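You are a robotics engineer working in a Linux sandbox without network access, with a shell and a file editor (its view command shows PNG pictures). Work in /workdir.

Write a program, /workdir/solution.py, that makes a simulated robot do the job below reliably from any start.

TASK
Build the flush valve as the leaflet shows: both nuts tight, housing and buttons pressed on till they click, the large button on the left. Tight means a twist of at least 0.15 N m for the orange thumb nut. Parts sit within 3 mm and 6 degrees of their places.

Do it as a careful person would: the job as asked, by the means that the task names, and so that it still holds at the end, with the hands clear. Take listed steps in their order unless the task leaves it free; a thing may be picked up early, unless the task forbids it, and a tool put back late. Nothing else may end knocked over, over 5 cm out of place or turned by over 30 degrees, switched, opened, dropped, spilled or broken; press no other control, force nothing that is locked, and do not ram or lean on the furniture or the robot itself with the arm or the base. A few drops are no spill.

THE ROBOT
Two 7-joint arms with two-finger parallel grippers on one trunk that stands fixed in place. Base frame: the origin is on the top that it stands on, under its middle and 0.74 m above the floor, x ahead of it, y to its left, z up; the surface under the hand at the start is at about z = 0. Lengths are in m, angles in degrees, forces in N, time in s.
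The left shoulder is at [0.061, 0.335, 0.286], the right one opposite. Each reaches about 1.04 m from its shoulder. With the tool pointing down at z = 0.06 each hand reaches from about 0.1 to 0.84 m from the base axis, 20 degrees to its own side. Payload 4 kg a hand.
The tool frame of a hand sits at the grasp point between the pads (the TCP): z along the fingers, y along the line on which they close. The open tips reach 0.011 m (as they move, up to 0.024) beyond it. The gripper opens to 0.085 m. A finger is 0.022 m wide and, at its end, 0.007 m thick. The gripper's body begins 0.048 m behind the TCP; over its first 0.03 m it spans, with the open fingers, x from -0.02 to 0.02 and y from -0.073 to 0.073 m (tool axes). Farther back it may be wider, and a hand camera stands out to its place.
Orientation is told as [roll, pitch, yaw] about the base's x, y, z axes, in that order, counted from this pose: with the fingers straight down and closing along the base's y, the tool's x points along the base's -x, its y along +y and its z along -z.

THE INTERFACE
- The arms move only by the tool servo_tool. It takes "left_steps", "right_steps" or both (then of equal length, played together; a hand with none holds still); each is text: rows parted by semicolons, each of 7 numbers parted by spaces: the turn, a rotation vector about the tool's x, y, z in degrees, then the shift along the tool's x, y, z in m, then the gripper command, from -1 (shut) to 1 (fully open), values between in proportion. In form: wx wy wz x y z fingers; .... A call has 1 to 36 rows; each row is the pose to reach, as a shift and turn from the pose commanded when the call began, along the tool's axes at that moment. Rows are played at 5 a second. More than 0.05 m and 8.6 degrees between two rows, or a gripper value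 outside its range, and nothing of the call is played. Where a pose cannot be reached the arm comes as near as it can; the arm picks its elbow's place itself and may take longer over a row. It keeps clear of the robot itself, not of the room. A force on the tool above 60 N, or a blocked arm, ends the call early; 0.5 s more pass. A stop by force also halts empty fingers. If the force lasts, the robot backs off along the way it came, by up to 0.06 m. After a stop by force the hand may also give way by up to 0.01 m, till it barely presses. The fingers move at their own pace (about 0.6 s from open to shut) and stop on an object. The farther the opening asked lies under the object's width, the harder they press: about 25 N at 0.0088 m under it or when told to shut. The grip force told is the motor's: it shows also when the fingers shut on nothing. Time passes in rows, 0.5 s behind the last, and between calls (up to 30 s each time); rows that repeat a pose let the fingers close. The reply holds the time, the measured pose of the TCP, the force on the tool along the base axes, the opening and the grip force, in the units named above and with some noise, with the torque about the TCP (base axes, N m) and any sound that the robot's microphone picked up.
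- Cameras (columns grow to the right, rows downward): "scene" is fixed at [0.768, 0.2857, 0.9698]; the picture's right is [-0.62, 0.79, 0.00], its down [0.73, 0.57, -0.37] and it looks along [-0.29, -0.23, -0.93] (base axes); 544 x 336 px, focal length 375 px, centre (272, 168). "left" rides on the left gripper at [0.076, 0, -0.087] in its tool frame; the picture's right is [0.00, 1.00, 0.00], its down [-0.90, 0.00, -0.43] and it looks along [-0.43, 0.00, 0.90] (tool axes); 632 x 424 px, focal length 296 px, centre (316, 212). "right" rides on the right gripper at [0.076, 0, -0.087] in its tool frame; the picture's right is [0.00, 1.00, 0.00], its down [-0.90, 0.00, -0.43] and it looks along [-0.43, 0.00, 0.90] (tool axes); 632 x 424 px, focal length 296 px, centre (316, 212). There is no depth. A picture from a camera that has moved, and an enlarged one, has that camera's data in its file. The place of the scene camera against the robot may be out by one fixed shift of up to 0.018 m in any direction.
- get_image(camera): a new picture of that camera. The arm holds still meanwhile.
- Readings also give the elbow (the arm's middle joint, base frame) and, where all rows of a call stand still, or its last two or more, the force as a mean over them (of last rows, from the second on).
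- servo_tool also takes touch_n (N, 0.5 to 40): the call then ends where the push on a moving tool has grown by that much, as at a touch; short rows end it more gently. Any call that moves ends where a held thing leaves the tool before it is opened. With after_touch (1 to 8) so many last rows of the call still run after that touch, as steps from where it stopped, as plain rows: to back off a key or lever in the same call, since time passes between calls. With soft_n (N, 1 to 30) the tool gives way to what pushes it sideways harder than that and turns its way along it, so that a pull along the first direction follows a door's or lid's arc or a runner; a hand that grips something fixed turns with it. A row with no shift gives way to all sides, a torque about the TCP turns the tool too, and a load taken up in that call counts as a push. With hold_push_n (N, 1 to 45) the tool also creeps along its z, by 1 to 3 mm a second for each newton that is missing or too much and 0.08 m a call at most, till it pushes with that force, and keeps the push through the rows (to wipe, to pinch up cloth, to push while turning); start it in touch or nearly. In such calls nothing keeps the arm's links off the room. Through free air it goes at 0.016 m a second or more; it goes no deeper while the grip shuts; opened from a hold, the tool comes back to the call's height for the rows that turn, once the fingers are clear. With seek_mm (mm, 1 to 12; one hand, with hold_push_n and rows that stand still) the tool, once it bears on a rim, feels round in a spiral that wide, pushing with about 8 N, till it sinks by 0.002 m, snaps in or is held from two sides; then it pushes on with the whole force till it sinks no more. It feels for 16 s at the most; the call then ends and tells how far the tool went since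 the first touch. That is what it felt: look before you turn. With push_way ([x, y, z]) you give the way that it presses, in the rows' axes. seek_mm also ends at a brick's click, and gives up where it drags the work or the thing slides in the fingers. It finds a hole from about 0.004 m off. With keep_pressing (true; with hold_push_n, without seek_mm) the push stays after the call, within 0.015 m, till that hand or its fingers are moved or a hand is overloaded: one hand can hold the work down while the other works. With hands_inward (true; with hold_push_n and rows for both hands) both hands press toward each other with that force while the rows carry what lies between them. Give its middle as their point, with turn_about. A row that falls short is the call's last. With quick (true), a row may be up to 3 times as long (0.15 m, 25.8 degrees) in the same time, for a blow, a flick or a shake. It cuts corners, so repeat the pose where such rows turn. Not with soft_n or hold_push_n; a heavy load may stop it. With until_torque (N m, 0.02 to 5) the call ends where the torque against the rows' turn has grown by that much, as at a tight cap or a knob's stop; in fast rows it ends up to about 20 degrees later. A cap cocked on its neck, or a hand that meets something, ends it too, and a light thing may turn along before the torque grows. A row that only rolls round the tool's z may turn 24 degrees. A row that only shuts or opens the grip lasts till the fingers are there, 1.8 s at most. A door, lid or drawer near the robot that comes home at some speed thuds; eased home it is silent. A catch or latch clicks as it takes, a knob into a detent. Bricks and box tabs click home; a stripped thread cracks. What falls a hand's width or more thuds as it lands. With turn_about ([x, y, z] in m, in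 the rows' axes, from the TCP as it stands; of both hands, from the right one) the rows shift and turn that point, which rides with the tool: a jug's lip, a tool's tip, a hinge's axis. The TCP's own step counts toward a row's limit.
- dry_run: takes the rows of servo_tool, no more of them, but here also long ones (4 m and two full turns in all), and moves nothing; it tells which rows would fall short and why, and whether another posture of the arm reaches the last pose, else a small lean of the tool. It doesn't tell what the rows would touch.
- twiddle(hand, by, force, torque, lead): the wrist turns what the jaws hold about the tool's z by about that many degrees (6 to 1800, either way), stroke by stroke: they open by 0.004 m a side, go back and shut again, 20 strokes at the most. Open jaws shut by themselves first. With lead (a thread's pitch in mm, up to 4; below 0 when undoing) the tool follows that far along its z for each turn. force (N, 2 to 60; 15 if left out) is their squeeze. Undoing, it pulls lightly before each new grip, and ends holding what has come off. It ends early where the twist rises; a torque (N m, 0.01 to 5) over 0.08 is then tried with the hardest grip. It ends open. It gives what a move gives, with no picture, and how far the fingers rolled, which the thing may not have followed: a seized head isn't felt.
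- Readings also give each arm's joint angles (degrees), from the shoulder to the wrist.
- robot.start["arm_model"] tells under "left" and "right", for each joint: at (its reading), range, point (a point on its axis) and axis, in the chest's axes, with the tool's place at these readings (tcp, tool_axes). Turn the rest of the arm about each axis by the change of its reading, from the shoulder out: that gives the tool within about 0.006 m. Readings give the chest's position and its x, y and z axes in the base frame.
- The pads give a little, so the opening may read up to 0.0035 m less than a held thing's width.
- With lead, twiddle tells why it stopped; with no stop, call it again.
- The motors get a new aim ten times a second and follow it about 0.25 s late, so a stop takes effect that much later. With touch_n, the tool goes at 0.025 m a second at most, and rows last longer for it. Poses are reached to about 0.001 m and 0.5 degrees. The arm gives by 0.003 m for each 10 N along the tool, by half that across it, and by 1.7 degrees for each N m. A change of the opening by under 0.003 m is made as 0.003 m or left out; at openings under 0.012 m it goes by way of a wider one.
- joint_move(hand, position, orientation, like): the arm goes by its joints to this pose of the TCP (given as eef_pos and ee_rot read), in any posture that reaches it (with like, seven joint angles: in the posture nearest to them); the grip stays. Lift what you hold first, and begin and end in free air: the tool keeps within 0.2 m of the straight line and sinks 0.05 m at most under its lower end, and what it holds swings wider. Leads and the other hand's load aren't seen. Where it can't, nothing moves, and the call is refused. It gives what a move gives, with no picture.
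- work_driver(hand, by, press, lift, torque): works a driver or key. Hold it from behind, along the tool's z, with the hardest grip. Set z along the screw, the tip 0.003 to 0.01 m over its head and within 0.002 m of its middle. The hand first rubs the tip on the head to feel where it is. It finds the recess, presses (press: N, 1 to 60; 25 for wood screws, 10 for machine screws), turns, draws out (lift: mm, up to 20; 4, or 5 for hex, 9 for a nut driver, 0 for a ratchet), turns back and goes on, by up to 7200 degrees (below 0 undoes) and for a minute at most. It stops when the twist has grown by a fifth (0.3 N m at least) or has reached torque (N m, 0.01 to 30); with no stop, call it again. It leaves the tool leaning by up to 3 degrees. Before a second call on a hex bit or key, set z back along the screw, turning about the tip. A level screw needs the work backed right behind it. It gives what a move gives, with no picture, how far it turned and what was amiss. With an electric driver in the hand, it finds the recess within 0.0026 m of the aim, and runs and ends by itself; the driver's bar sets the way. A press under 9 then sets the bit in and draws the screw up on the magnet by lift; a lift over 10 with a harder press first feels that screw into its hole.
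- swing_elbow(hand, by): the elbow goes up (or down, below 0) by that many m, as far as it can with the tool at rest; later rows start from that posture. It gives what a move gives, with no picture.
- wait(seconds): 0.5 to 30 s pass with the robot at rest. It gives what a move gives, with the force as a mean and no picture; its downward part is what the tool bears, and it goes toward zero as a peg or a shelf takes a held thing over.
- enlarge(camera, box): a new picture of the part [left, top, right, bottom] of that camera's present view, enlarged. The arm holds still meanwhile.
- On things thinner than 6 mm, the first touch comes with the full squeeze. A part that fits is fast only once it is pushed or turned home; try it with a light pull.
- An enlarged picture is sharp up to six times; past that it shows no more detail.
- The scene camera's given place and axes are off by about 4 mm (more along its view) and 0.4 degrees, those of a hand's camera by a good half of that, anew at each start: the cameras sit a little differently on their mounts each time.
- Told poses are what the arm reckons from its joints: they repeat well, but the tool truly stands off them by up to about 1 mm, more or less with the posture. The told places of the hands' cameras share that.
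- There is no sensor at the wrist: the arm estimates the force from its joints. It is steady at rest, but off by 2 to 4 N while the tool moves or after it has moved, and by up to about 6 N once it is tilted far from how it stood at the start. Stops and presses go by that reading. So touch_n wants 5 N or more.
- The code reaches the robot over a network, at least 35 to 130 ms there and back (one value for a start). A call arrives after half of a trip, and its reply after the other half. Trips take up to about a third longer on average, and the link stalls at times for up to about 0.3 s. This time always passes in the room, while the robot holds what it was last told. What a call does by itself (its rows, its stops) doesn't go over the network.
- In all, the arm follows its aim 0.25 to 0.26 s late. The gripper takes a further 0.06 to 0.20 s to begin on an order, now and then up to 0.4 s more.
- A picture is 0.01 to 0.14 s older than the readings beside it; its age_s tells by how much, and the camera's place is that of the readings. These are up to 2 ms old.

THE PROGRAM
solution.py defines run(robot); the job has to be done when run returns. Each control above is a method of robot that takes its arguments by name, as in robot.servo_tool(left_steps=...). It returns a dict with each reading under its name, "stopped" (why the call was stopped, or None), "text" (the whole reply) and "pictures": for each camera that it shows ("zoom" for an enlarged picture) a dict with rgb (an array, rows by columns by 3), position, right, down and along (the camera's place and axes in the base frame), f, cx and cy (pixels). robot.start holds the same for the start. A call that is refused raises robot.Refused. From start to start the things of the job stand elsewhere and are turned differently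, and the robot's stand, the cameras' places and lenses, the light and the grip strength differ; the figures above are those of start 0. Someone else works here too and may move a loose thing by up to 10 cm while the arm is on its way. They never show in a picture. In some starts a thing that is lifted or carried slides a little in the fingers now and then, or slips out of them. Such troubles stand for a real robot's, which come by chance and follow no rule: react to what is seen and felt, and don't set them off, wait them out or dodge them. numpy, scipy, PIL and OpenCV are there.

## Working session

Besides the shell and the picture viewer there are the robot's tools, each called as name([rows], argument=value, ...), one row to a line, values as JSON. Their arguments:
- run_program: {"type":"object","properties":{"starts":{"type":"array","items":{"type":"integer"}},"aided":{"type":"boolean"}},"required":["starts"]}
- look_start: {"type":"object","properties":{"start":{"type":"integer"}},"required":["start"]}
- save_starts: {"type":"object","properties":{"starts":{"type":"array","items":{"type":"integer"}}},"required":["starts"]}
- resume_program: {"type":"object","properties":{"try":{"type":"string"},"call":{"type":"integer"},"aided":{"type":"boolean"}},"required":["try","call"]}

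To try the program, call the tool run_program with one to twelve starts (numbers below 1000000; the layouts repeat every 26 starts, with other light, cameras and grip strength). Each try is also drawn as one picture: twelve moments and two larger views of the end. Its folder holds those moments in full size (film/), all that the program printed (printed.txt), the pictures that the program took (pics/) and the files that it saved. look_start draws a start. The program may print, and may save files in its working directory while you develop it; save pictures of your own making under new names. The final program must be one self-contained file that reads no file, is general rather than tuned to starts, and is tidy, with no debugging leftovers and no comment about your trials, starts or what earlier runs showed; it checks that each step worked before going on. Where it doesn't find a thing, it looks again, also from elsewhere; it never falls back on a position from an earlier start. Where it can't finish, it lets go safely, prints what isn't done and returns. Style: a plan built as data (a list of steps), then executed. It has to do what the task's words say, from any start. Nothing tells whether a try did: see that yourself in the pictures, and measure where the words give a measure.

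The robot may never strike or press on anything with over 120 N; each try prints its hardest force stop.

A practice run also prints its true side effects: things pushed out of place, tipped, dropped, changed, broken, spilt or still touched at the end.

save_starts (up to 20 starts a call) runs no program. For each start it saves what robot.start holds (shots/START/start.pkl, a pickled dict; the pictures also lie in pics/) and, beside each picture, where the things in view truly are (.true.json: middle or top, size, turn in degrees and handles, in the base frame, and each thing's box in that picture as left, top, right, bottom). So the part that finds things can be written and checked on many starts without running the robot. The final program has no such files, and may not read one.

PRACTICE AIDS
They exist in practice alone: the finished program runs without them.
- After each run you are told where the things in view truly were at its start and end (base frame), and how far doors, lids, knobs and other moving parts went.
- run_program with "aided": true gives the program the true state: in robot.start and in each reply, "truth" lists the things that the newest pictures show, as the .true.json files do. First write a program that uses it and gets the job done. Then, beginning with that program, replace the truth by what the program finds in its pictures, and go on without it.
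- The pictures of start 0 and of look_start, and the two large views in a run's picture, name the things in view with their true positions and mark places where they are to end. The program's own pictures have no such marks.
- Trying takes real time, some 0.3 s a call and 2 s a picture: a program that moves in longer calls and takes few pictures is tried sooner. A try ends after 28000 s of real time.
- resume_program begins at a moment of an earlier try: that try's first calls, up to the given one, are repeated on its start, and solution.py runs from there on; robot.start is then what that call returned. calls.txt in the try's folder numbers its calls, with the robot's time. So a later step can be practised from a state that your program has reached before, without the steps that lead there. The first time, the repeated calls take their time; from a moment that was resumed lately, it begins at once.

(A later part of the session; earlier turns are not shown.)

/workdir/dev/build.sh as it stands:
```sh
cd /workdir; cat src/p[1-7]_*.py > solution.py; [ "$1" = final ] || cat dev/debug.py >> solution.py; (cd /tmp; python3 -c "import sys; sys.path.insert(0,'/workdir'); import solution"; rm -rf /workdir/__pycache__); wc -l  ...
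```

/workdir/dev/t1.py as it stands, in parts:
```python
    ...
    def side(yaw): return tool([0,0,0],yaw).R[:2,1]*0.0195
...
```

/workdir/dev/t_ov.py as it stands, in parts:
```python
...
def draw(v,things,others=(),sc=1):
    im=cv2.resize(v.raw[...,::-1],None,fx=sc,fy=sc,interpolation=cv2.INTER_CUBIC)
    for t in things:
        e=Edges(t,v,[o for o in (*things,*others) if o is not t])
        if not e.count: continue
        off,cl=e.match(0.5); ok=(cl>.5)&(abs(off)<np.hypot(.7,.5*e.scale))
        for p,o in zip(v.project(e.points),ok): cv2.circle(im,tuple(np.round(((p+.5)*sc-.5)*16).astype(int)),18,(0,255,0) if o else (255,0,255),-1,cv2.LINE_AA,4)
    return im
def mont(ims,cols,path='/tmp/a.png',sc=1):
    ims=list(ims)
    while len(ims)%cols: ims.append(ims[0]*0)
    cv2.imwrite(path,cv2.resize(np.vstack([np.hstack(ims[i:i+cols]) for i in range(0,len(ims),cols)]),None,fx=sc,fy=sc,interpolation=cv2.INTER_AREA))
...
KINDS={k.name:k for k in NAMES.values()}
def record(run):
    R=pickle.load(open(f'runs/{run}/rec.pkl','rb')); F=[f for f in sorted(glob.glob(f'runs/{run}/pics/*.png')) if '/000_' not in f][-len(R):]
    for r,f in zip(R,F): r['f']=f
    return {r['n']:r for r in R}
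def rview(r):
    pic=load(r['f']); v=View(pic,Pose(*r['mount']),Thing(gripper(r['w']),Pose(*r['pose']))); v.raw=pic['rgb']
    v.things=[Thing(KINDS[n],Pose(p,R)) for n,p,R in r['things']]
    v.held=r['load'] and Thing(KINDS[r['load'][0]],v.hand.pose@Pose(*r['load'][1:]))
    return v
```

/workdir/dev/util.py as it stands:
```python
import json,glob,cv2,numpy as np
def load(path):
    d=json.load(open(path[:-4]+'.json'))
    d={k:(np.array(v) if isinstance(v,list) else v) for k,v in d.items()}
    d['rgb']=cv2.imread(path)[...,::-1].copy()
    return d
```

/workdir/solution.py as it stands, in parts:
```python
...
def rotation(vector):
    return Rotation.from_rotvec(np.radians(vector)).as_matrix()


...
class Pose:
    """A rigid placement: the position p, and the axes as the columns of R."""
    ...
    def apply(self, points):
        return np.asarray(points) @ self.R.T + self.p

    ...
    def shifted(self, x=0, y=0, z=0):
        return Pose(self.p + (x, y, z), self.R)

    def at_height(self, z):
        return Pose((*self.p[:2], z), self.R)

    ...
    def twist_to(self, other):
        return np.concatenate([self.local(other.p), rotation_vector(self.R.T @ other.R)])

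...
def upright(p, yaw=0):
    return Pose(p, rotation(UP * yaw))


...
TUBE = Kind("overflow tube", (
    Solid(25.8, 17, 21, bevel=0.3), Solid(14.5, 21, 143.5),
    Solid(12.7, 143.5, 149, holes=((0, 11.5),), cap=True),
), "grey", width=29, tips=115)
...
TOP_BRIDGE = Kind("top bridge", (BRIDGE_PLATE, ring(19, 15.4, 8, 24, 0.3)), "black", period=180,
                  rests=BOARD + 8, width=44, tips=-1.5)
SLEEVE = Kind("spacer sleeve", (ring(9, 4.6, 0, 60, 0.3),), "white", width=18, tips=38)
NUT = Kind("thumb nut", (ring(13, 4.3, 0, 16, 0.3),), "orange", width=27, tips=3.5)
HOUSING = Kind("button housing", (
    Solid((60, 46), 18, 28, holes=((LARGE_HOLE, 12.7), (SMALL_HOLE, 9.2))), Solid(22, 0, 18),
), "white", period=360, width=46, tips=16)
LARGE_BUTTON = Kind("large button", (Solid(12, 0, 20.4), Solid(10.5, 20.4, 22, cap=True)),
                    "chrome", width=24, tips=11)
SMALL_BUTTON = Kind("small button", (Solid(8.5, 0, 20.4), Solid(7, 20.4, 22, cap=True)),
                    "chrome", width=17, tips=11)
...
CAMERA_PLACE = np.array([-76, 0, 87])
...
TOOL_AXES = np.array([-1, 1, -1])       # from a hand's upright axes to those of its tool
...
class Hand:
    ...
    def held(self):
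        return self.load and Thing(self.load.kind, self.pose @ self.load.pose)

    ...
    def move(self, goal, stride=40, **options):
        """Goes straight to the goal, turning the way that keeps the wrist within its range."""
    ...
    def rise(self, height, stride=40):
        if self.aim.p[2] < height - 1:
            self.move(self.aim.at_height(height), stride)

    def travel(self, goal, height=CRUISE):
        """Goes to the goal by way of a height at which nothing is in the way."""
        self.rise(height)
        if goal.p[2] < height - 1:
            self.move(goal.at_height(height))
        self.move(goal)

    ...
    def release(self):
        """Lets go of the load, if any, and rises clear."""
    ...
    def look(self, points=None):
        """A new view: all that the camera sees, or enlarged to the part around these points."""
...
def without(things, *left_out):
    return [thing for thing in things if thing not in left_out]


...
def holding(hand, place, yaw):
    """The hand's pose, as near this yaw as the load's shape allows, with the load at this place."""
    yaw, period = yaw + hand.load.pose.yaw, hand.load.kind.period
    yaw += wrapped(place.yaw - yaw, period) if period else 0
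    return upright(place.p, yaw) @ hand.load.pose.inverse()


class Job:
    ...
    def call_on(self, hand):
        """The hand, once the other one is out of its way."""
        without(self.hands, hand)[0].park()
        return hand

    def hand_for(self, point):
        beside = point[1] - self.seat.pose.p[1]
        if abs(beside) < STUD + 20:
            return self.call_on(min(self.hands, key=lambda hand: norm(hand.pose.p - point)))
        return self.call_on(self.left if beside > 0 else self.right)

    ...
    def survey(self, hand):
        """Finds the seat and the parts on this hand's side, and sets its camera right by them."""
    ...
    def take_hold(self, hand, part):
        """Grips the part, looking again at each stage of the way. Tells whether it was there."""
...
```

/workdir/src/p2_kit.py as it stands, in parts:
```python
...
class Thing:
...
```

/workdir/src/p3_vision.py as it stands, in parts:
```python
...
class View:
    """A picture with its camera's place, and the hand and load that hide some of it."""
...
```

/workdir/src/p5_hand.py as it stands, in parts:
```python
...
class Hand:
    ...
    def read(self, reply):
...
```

```bash
cd /workdir && cat > /tmp/t.py <<'E'
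exec(open('dev/t_ov.py').read())
ims=[]
for run,n in (('022_start54',262),('022_start54',268),('022_start57',267),('022_start52',352)):
    R=record(run); v=rview(R[n]); ims.append(draw(v,[v.held],[],1))
R=record('022_start58'); ns=[n for n in R if any('yellow' in t['name'] and t['tilt']>2 for t in R[n]['truth'])]; print(ns)
for n in ns[:1]+ns[2:3]: ims.append(draw(rview(R[n]),[]))
mont(ims,2)
E
python3 /tmp/t.py
```

```text
[132, 134, 136, 139, 142, 146, 148, 150, 153, 156, 160, 162, 164, 167, 170, 174, 176, 178, 181, 187, 189, 191, 194, 197]
```

View /tmp/a.png

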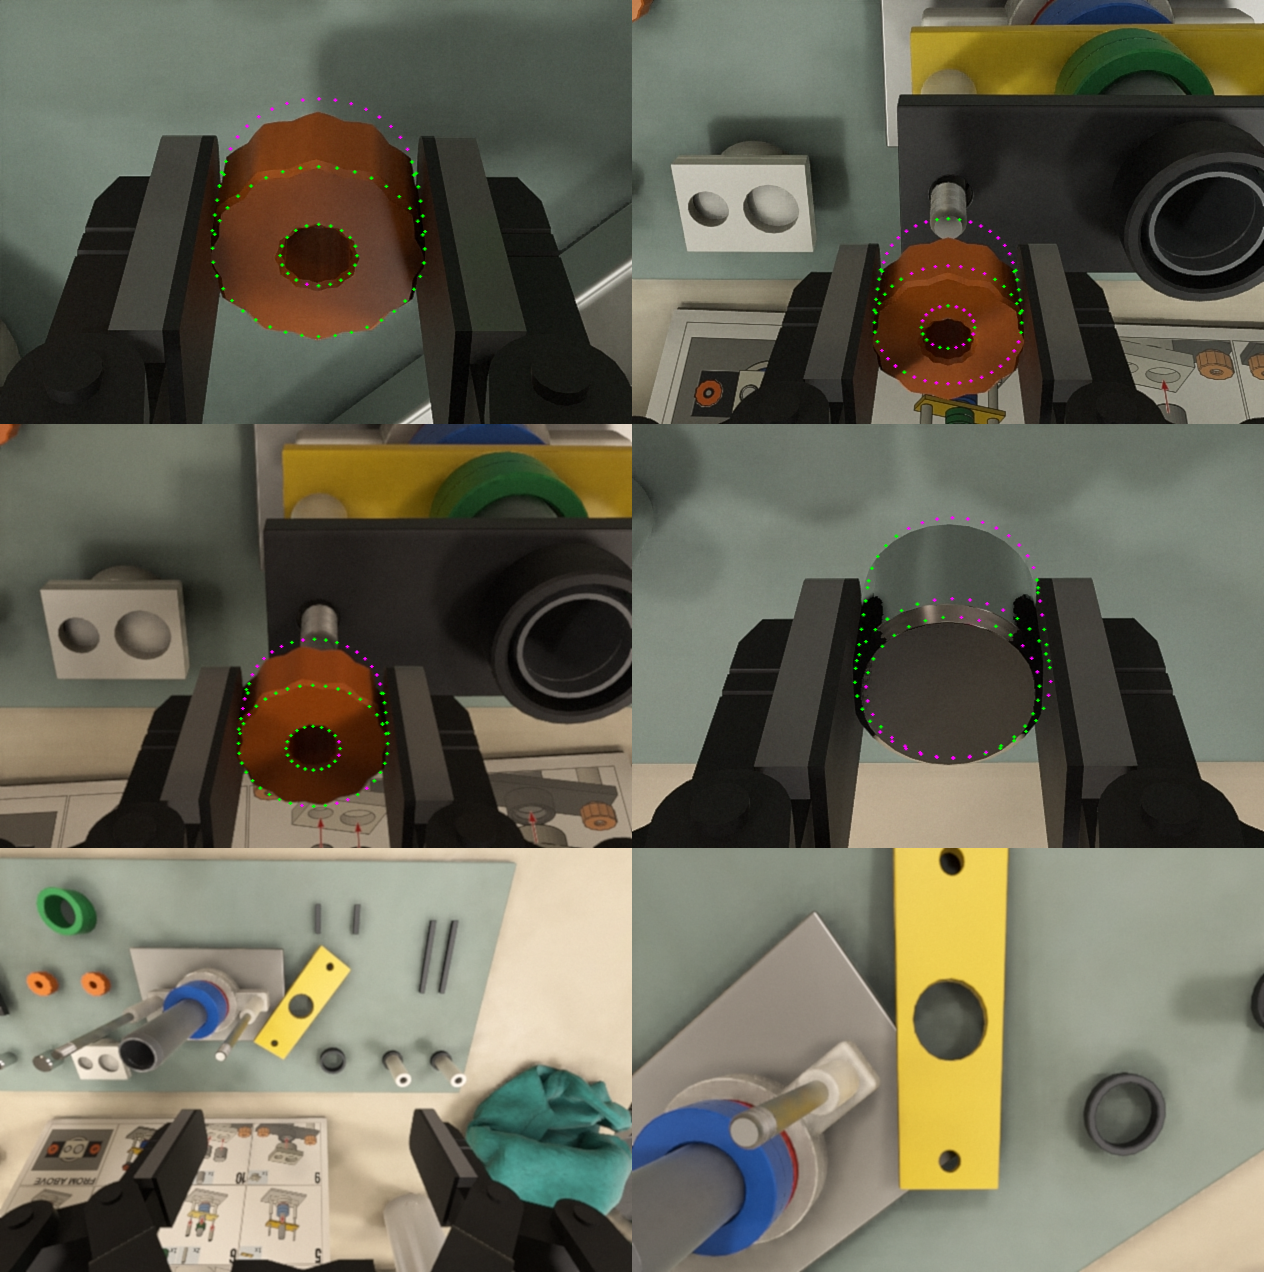

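```bash
cd /workdir && cat > dev/x_side.py <<'E'

def run(robot):
    import json
    job = Job(robot)
    job.survey(job.left); job.survey(job.right)
    def dry(hand, poses):
        rows = []
        for pose in poses:
            shift, turn = hand.aim.twist_to(pose).reshape(2, 3) * TOOL_AXES
            rows.append(" ".join(f"{v:.5f}" for v in (*turn, *shift / 1000, 0)))
        return robot.dry_run(**{f"{hand.name}_steps": ";".join(rows)})
    out = open('dry.txt', 'w')
    h = job.right; job.call_on(h); h.travel(upright((500, -200, 265), 180))
    for yaw in range(60, 301, 30):
        h.move(upright((500, -200, 265), yaw))
        for pitch in (-60, -45, 45, 60):
            goal = upright((500, -200, 35), yaw) @ Pose(R=rotation([0, pitch, 0]))
            r = dry(h, [goal.at_height(265), goal])
            print(yaw, pitch, {k: v for k, v in r.items() if k not in ('truth', 'pictures')}, file=out, flush=True)
    for kind in (NUT, HOUSING, LARGE_BUTTON, SMALL_BUTTON, TOP_BRIDGE, TUBE, SLEEVE):
        part = next(t for t in job.loose if t.kind is kind)
        hand = job.hand_for(part.pose.p); other = without(job.hands, hand)[0]
        job.take_hold(hand, part); at = hand.aim
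        hand.move(hand.aim.shifted(z=25), stride=10); hand.rise(400)
        hand.move(holding(hand, upright((560, 90 * hand.side, 300), 0 if kind.period else 90), 180))
        other.look()
        cam = upright((560, -60 * hand.side, 345), 180 + 90 * other.side) @ Pose(R=rotation([0, -66, 0]))
        cam = Pose(cam.p + (np.array([560, -70 * hand.side, 302]) - cam.apply(CAMERA_PLACE)) * (1, 1, 1) + (0, -40 * hand.side, 0), cam.R)
        other.move(Pose((560, -300 * hand.side, 380), cam.R)); other.move(cam)
        v = other.look(hand.held.hull)
        pickle_.append(dict(kind=kind.name, pose=(v.pose.p, v.pose.R), f=v.f, c=v.centre, rgb=v.rgb.astype(np.uint8), held=(hand.held.pose.p, hand.held.pose.R)))
        other.move(Pose((560, -300 * hand.side, 380), cam.R)); other.move(upright((450, 420 * other.side, 340), 180))
        hand.move(at.at_height(400)); hand.move(at.shifted(z=30)); hand.move(at.shifted(z=0.5), stride=5); hand.release()
        import pickle; pickle.dump(pickle_, open('side.pkl', 'wb'))
pickle_ = []
E
sh dev/build.sh final; cat dev/x_side.py >> solution.py
```

```text
1178 solution.py
```

run_program(starts=[52], aided=true)

```text
start 52: the program ran to its end; ended at 412 s after 248 calls; force stops 0; side effects: none; picture: runs/023_start52/film.png
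truly, at the start (base frame, m): red valve seal middle [0.545, -0.08, 0.022], turned 90.0 degrees; grey overflow tube middle [0.375, -0.08, 0.085], turned 90.0 degrees; large blue float middle [0.46, -0.08, 0.025], turned 90.0 degrees; small green float middle [0.55, 0.205, 0.022], turned 90.0 degrees; yellow guide bridge middle [0.505, -0.197, 0.022], turned 180.0 degrees; black top bridge middle [0.505, 0.34, 0.03], turned 180.0 degrees; white spacer sleeve middle [0.375, -0.16, 0.04], turned 90.0 degrees; white spacer sleeve middle [0.375, -0.225, 0.04], turned 90.0 degrees; orange thumb nut middle [0.475, 0.2, 0.018], turned 90.0 degrees; orange thumb nut middle [0.475, 0.262, 0.018], turned 90.0 degrees; white button housing middle [0.38, 0.215, 0.024], turned 90.0 degrees; large chrome button middle [0.375, 0.293, 0.021], turned 90.0 degrees; small chrome button middle [0.375, 0.351, 0.021], turned 90.0 degrees; valve seat middle [0.46, 0.065, 0.099], turned 90.0 degrees; flush valve kit board middle [0.46, 0.065, 0.012], turned 90.0 degrees; orange towel middle [0.258, 0.519, 0.023], its own corners [[0.283, 0.564, 0.003], [0.149, 0.635, 0.011], [0.145, 0.569, 0.025], [0.395, 0.508, 0.003]], 26% lying open
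truly, at the end (base frame, m): red valve seal middle [0.545, -0.08, 0.022], turned 90.0 degrees; grey overflow tube middle [0.376, -0.08, 0.085], turned 90.0 degrees; large blue float middle [0.46, -0.08, 0.025], turned 90.0 degrees; small green float middle [0.55, 0.205, 0.022], turned 90.0 degrees; yellow guide bridge middle [0.505, -0.197, 0.022], turned 180.0 degrees; black top bridge middle [0.505, 0.34, 0.03], turned 180.0 degrees; white spacer sleeve middle [0.376, -0.16, 0.04], turned 91.0 degrees; white spacer sleeve middle [0.375, -0.225, 0.04], turned 90.0 degrees; orange thumb nut middle [0.475, 0.2, 0.018], turned 90.0 degrees; orange thumb nut middle [0.475, 0.262, 0.018], turned 90.0 degrees; white button housing middle [0.38, 0.215, 0.024], turned 90.0 degrees; large chrome button middle [0.375, 0.292, 0.021], turned 90.0 degrees; small chrome button middle [0.375, 0.351, 0.021], turned 90.0 degrees; valve leaflet middle [0.163, 0.008, 0.133], turned 92.0 degrees; valve seat middle [0.46, 0.065, 0.099], turned 90.0 degrees; teal work t-shirt middle [0.239, -0.394, 0.046], its own corners (two of the hem, then the upper outer ends) [[0.196, -0.492, 0.002], [0.214, -0.46, 0.001], [0.279, -0.49, 0.031], [0.264, -0.49, 0.004]], the middle of its top edge [0.261, -0.335, 0.079], 12% lying open
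```

```bash
cd /workdir && head -c 900 runs/023_start52/dry.txt; echo; python3 - <<'E'
for l in open('/workdir/runs/023_start52/dry.txt'):
    a,b,c=l.split(' ',2); d=eval(c); print(a,b,d['text'][:150].replace('\n',' ')) if 'all' not in d['text'][:60] else None
E
cat > /tmp/t.py <<'E'
exec(open('dev/t_ov.py').read())
D=pickle.load(open('runs/023_start52/side.pkl','rb')); ims=[]
for d in D:
    P=Pose(*d['pose']); pic=dict(rgb=d['rgb'],position=P.p/1000,right=P.R[:,0],down=P.R[:,1],along=P.R[:,2],f=d['f'],cx=d['c'][0]+.5,cy=d['c'][1]+.5)
    v=View(pic,Pose(),None); v.raw=d['rgb']; ims.append(draw(v,[Thing(KINDS[d['kind']],Pose(*d['held']))]))
mont(ims,3)
E
python3 /tmp/t.py
```

```text
60 -60 {'stopped': None, 'text': 'every row is in reach', 'every row is in reach': ''}
60 -45 {'stopped': None, 'text': 'every row is in reach', 'every row is in reach': ''}
60 45 {'stopped': None, 'text': 'every row is in reach', 'every row is in reach': ''}
60 60 {'stopped': None, 'text': 'right hand would fall short: row 1, 2 (row 1: joint 6 at its end (1 is at the shoulder); short by 0.001 m and 10.0 degrees; another posture of the arm reaches the last pose)', 'right hand would fall short': 'row 1, 2 (row 1: joint 6 at its end (1 is at the shoulder); short by 0.001 m and 10.0 degrees; another posture of the arm reaches the last pose)'}
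90 -60 {'stopped': None, 'text': 'every row is in reach', 'every row is in reach': ''}
90 -45 {'stopped': None, 'text': 'every row is in reach', 'every row is in reach': ''}
90 45 {'stopped': None, 'text': 'every row is in reach', 'every row is in reac
60 -60 every row is in reach
60 -45 every row is in reach
60 45 every row is in reach
90 -60 every row is in reach
90 -45 every row is in reach
90 45 every row is in reach
90 60 every row is in reach
120 -60 every row is in reach
120 -45 every row is in reach
120 45 every row is in reach
120 60 every row is in reach
150 -45 every row is in reach
150 45 every row is in reach
150 60 every row is in reach
180 45 every row is in reach
210 45 every row is in reach
240 -45 every row is in reach
240 45 every row is in reach
240 60 every row is in reach
270 -60 every row is in reach
270 -45 every row is in reach
270 45 every row is in reach
270 60 every row is in reach
300 -60 every row is in reach
300 -45 every row is in reach
300 45 every row is in reach
300 60 every row is in reach
```

View /tmp/a.png

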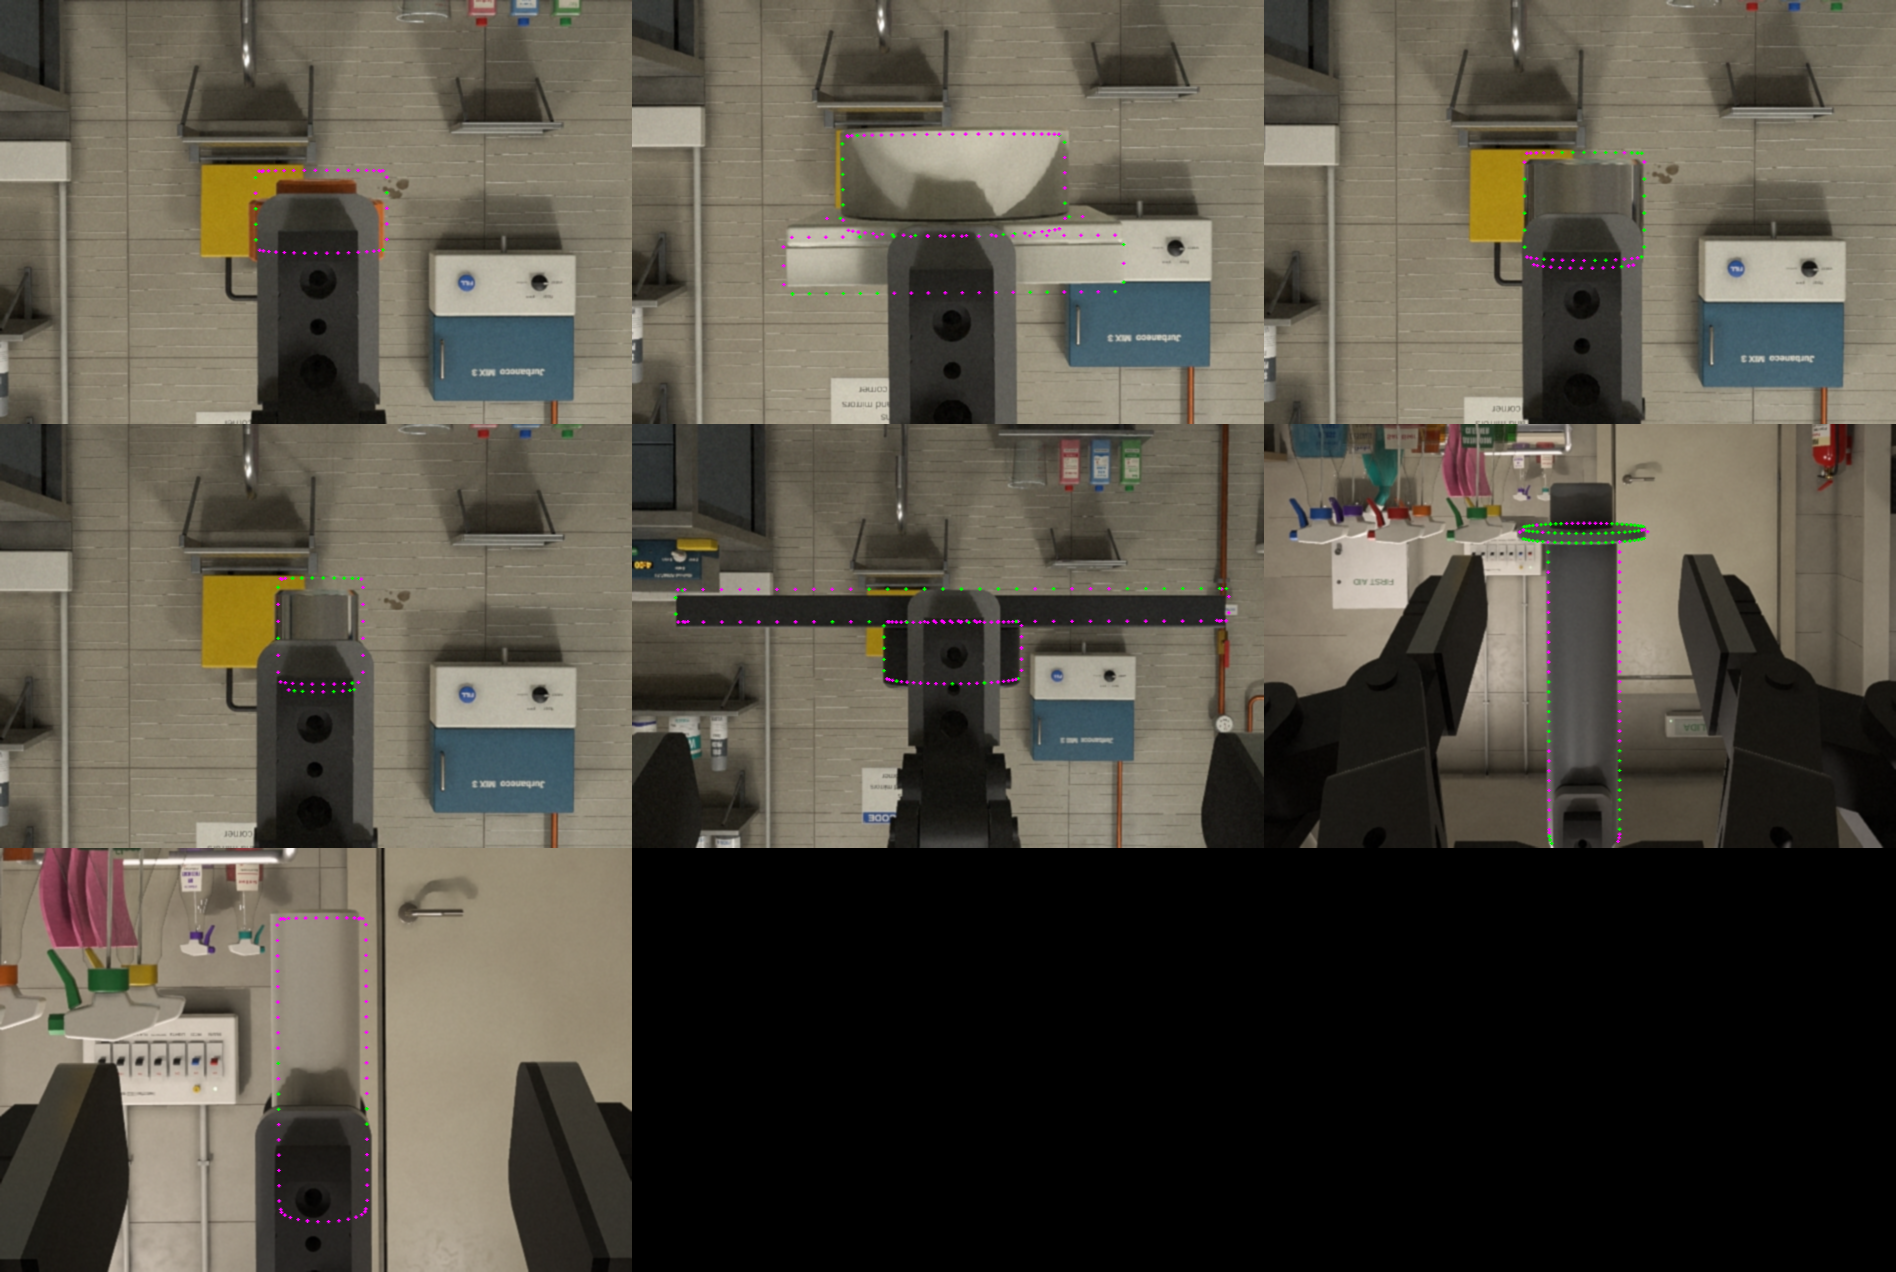

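```bash
cd /workdir && awk '/DONE top bridge/{f=1} f' runs/022_start53/log.txt | grep -v " seat " | cut -c1-150 | head -62 | grep -v "servo_tool"; echo; awk '/SURVEY right/{f=1} f' runs/022_start59/log.txt | cut -c1-150 | head -34 | grep -v " seat "; grep -h "lower seal\|lower button housing to 158" runs/022*/log.txt | awk '{print $4,$(NF-1),$NF}' | tr '\n' ';'
```

```text
366 #282 DONE top bridge
367 #284     see thumb nut True 0.71 at [474.2  99.4  10. ] tilt 0.0 err [-0.8 -0.6  0. ] truetilt 0
370 #287     see thumb nut True 0.73 at [473.8  99.3  10. ] tilt 0.0 err [-1.2 -0.7  0. ] truetilt 0
372 #290     see thumb nut True 0.70 at [474.5  99.3  10.2] tilt 0.0 err [-0.5 -0.7  0.2] truetilt 0
374 #291   grip thumb nut yaw -135 [  0.1  -0.1 -26.8]
375 #293     see thumb nut True 0.61 at [474.5  98.6  35.9] tilt 0.1 err [-0.5 -1.4 -0.1] truetilt 2
375 #293   load thumb nut moved [ 0.2  0.8 -0. ] 0.0 true [-1.1  0.1  0.1] 2 w 26.4
381 #299     see thumb nut True 0.63 at [458.6  20.7 205.9] tilt 0.2 err [-1.4 -1.3 -0.1] truetilt 2
381 #299   load thumb nut moved [ 0.1  0.9 -0. ] 0.0 true [-1.3 -0.4  0.1] 2 w 26.4
383 #301   lined yaw -180 [458.4  20.3] off [0.1 0.1]
384 #302   lower thumb nut to 172.0 got 171.7 False
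385 #303   lower thumb nut to 164.0 got 171.7 True
448 #304      twiddle left 1800 15 0.28 1.25 [459.   20.9 207.1] F [-0.3 -1.1 -0.1]  {'fingers rolled': 960.0, 'strokes': 6} time: 448.5 left_eef_pos:
521 #306      twiddle left 1800 15 0.28 1.25 [459.   21.6 205. ] F [-0.2 -2.5  0. ]  {'fingers rolled': 900.0, 'strokes': 6} time: 520.9 left_eef_pos:
573 #308      twiddle left 1800 15 0.28 1.25 [458.8  21.4 204.3] F [-1.2 -0.5 -1.1] the twist at the wrist rose to {'fingers rolled': 450.0, 'strokes'
585 #310      twiddle left 1800 15 0.28 1.25 [458.5  20.8 204.1] F [-1.3 -0.7 -1.8] the twist at the wrist rose to {'fingers rolled': 0.0, 'strokes': 
597 #312      twiddle left 1800 15 0.28 1.25 [458.8  20.9 204. ] F [-0.5 -2.  -1.6] the twist at the wrist rose to {'fingers rolled': 1.0, 'strokes': 
609 #314      twiddle left 1800 15 0.28 1.25 [458.2  20.7 203.9] F [ 0.3 -1.5  0.2] the twist at the wrist rose to {'fingers rolled': 0.0, 'strokes': 
610 #315   ! fit Setback('the nut does not come tight')
617 #321     see thumb nut True 0.67 at [458.4  20.9 173.1] tilt 1.1 err [-1.5 -1.  -0.9] truetilt 0
617 #321   inspect thumb nut [ 0.6  0.  -0.9  0.6  0.9  0. ]
619 #323     see thumb nut True 0.82 at [458.6  20.8 173.1] tilt 1.1 err [-1.3 -1.  -0.9] truetilt 0
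622 #326     see thumb nut True 0.67 at [458.6  20.8 173.1] tilt 1.1 err [-1.4 -1.1 -0.9] truetilt 0
624 #329     see thumb nut True 0.68 at [458.8  20.7 173.4] tilt 1.1 err [-1.1 -1.2 -0.6] truetilt 0
626 #330   grip thumb nut yaw 180 [ -0.4   0.7 -27.6]
627 #331   lower thumb nut to 164.0 got 163.4 False
638 #332      twiddle left 1800 15 0.28 1.25 [458.6  21.3 201.1] F [-1.1 -1.3  0.3] the twist at the wrist rose to {'fingers rolled': 1.0, 'strokes': 
644 #338     see thumb nut True 0.72 at [459.4  20.9 173.7] tilt 1.0 err [-0.5 -1.  -0.3] truetilt 0
644 #338   inspect thumb nut [ 0.6 -1.  -0.3  0.8  0.6  0. ]
644 #338 DONE thumb nut
646 #340     see thumb nut True 0.69 at [473.9 161.2  10. ] tilt 0.0 err [-1.1 -0.8  0. ] truetilt 0
650 #343     see thumb nut True 0.76 at [473.7 161.4  10. ] tilt 0.0 err [-1.3 -0.6  0. ] truetilt 0
652 #346     see thumb nut True 0.70 at [474.3 161.3  10.4] tilt 0.0 err [-0.7 -0.7  0.4] truetilt 0
654 #347   grip thumb nut yaw 180 [ -0.    0.  -27.5]
655 #349     see thumb nut True 0.58 at [473.5 160.9  35.9] tilt 0.2 err [-1.5 -1.1 -0.1] truetilt 2
655 #349   load thumb nut moved [ 0.3  0.5 -0. ] 0.2 true [-1.2 -0.6  0.1] 2 w 27.2
662 #355     see thumb nut True 0.57 at [459.2 -90.2 206.1] tilt 0.2 err [-0.8 -0.2  0.1] truetilt 2
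662 #355   load thumb nut moved [ 0.3  0.1 -0.1] 0.1 true [-0.1 -0.7 -0.2] 2 w 27.2
664 #357   lined yaw 127 [458.7 -90.5] off [0.2 0.4]
665 #358   lower thumb nut to 172.0 got 172.1 False
666 #359   lower thumb nut to 164.0 got 172.1 True
728 #360      twiddle left 1800 15 0.28 1.25 [459.2 -90.5 207.8] F [-1.1 -0.6  0.6]  {'fingers rolled': 900.0, 'strokes': 6} time: 727.9 left_eef_pos:
800 #362      twiddle left 1800 15 0.28 1.25 [459.1 -90.1 205.5] F [-0.4 -1.2 -0.5]  {'fingers rolled': 900.0, 'strokes': 6} time: 800.2 left_eef_pos:
854 #364      twiddle left 1800 15 0.28 1.25 [459.2 -90.5 204.1] F [-1.2 -0.1 -0.6] the twist at the wrist rose to {'fingers rolled': 502.0, 'strokes'
866 #366      twiddle left 1800 15 0.28 1.25 [459.6 -90.6 204.2] F [-0.9 -1.  -0.6] the twist at the wrist rose to {'fingers rolled': 2.0, 'strokes': 
878 #368      twiddle left 1800 15 0.28 1.25 [458.9 -90.6 204.5] F [ 0.4 -1.1 -0.1] the twist at the wrist rose to {'fingers rolled': 1.0, 'strokes': 
891 #370      twiddle left 1800 15 0.28 1.25 [459.1 -90.7 204.3] F [-1.4 -0.5 -0.9] the twist at the wrist rose to {'fingers rolled': 1.0, 'strokes': 
891 #371   ! fit Setback('the nut does not come tight')
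901 #377     see thumb nut True 0.70 at [459.2 -91.6 174. ] tilt 0.5 err [-0.7 -0.6 -0. ] truetilt 0
901 #377   inspect thumb nut [-1.1 -0.5 -0.   0.5 -0.1  0. ]
904 #379     see thumb nut True 0.82 at [458.3 -91.1 174. ] tilt 0.5 err [-1.6 -0.1 -0. ] truetilt 0
906 #382     see thumb nut True 0.64 at [458.7 -90.9 174. ] tilt 0.5 err [-1.2  0.1 -0. ] truetilt 0
908 #385     see thumb nut True 0.60 at [458.5 -91.2 173.9] tilt 0.5 err [-1.4 -0.3 -0.1] truetilt 0

76 #32 SURVEY right [0.1 0.4 2.3 0.  0.2 0.1] [460.  -35.5  10. ] 13
82 #34     see seal True 0.82 at [ 544.6 -180.8   18. ] tilt 0.0 err [-0.4 -0.8 -0.5] truetilt 0
85 #37     see seal True 0.95 at [ 545.4 -180.4   18. ] tilt 0.0 err [ 0.4 -0.4 -0.5] truetilt 0
87 #39      servo_tool 10 [ 545.1 -200.2   45.2] F [1.6 0.8 2.6]   
87 #40     see seal True 0.94 at [ 545.5 -180.1   18.1] tilt 0.0 err [ 0.5 -0.1 -0.4] truetilt 0
88 #41   grip seal yaw -180 [ -0.4 -19.5 -26.6]
90 #43     see seal True 0.91 at [ 545.8 -181.    43.9] tilt 0.1 err [0.8 0.  0.4] truetilt 0
90 #43   load seal moved [-0.5  0.3  0.1] 0.2 true [ 0.3  0.4 -0.2] 0 w 12.5
96 #49     see seal True 0.89 at [460.5 -35.2  73.8] tilt 0.1 err [-0.5 -0.2  0.3] truetilt 0
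96 #49   load seal moved [0.2 0.4 0.3] 0.2 true [-0.  -0.1  0. ] 0 w 12.5
98 #50   lined yaw 135 [460.2 -35.7] off [-0.5 -0. ]
99 #51      servo_tool 7 [446.7 -49.1  82.4] F [ 1.1 -0.3  2. ] the force on the tool changed   
99 #51   lower seal to 41.0 got 46.0 True
100 #52      servo_tool 6 [446.5 -49.1  82.4] F [0.5 0.3 2. ] the force on the tool changed   
100 #52   lower seal to 41.0 got 46.0 True
114 #53      servo_tool 9 3 [445.5 -50.5  79.7] F [-0.2  0.7  1.6] it sank and bears again, or is {'the right tool went since the first touch': [-0.00
122 #60     see seal True 0.77 at [460.6 -35.8  53.1] tilt 1.0 err [ 0.5 -0.8  2.6] truetilt 0
122 #60   inspect seal [-0.1 -0.4  3.1 -0.9 -0.4 -0. ]
122 #60   ! fit Setback('the seal does not sit at its place')
128 #65     see seal True 0.85 at [460.2 -36.   49.6] tilt 0.7 err [ 0.2 -1.  -0.9] truetilt 0
128 #65   inspect seal [-0.3 -0.  -0.4  0.1 -0.7 -0. ]
131 #67     see overflow tube True 0.93 at [ 375.1 -180.5   10. ] tilt 0.0 err [ 0.1 -0.5 -0.5] truetilt 0
133 #70     see overflow tube True 0.84 at [ 374.8 -180.6   10. ] tilt 0.0 err [-0.2 -0.6 -0.5] truetilt 0
136 #72      servo_tool 10 [ 375.  -180.5  149.2] F [1.4 1.4 2.5]   
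136 #73     see overflow tube True 0.82 at [ 375.2 -180.2   10.4] tilt 0.0 err [ 0.2 -0.2 -0.1] truetilt 0
138 #74   grip overflow tube yaw -180 [   0.2    0.  -139.3]
140 #76     see overflow tube True 0.78 at [ 374.7 -180.7   35.7] tilt 0.1 err [-0.1 -0.7  0.2] truetilt 0
140 #76   load overflow tube moved [-0.  -0.1 -0.1] 0.2 true [-0.1 -0.8 -0.2] 0 w 28.9
146 #82     see overflow tube True 0.71 at [460.6 -37.2  73.2] tilt 0.1 err [ 0.7 -0.1 -0.3] truetilt 0
146 #82   load overflow tube moved [ 0.5  0.4 -0.1] 0.3 true [ 0.9 -0.1  0.3] 0 w 28.9
seal 46.0 True;seal 45.5 True;button 164.3 False;button 163.4 False;seal 43.0 False;button 164.2 False;button 164.1 False;button 162.7 False;button 162.6 False;button 164.0 False;button 163.9 False;button 164.0 False;button 163.9 False;button 163.8 False;button 163.8 False;button 164.2 False;button 163.0 False;seal 46.3 True;seal 46.3 True;button 164.6 False;button 164.4 False;button 164.8 False;button 163.7 False;seal 43.1 False;button 164.5 False;button 164.4 False;button 164.6 True;button 164.4 False;button 164.4 False;button 163.1 False;seal 43.0 False;button 163.7 False;seal 43.7 True;seal 45.7 True;seal 44.0 False;seal 46.0 True;seal 46.0 True;button 163.9 False;button 163.8 False;button 164.4 False;button 163.2 False;
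```

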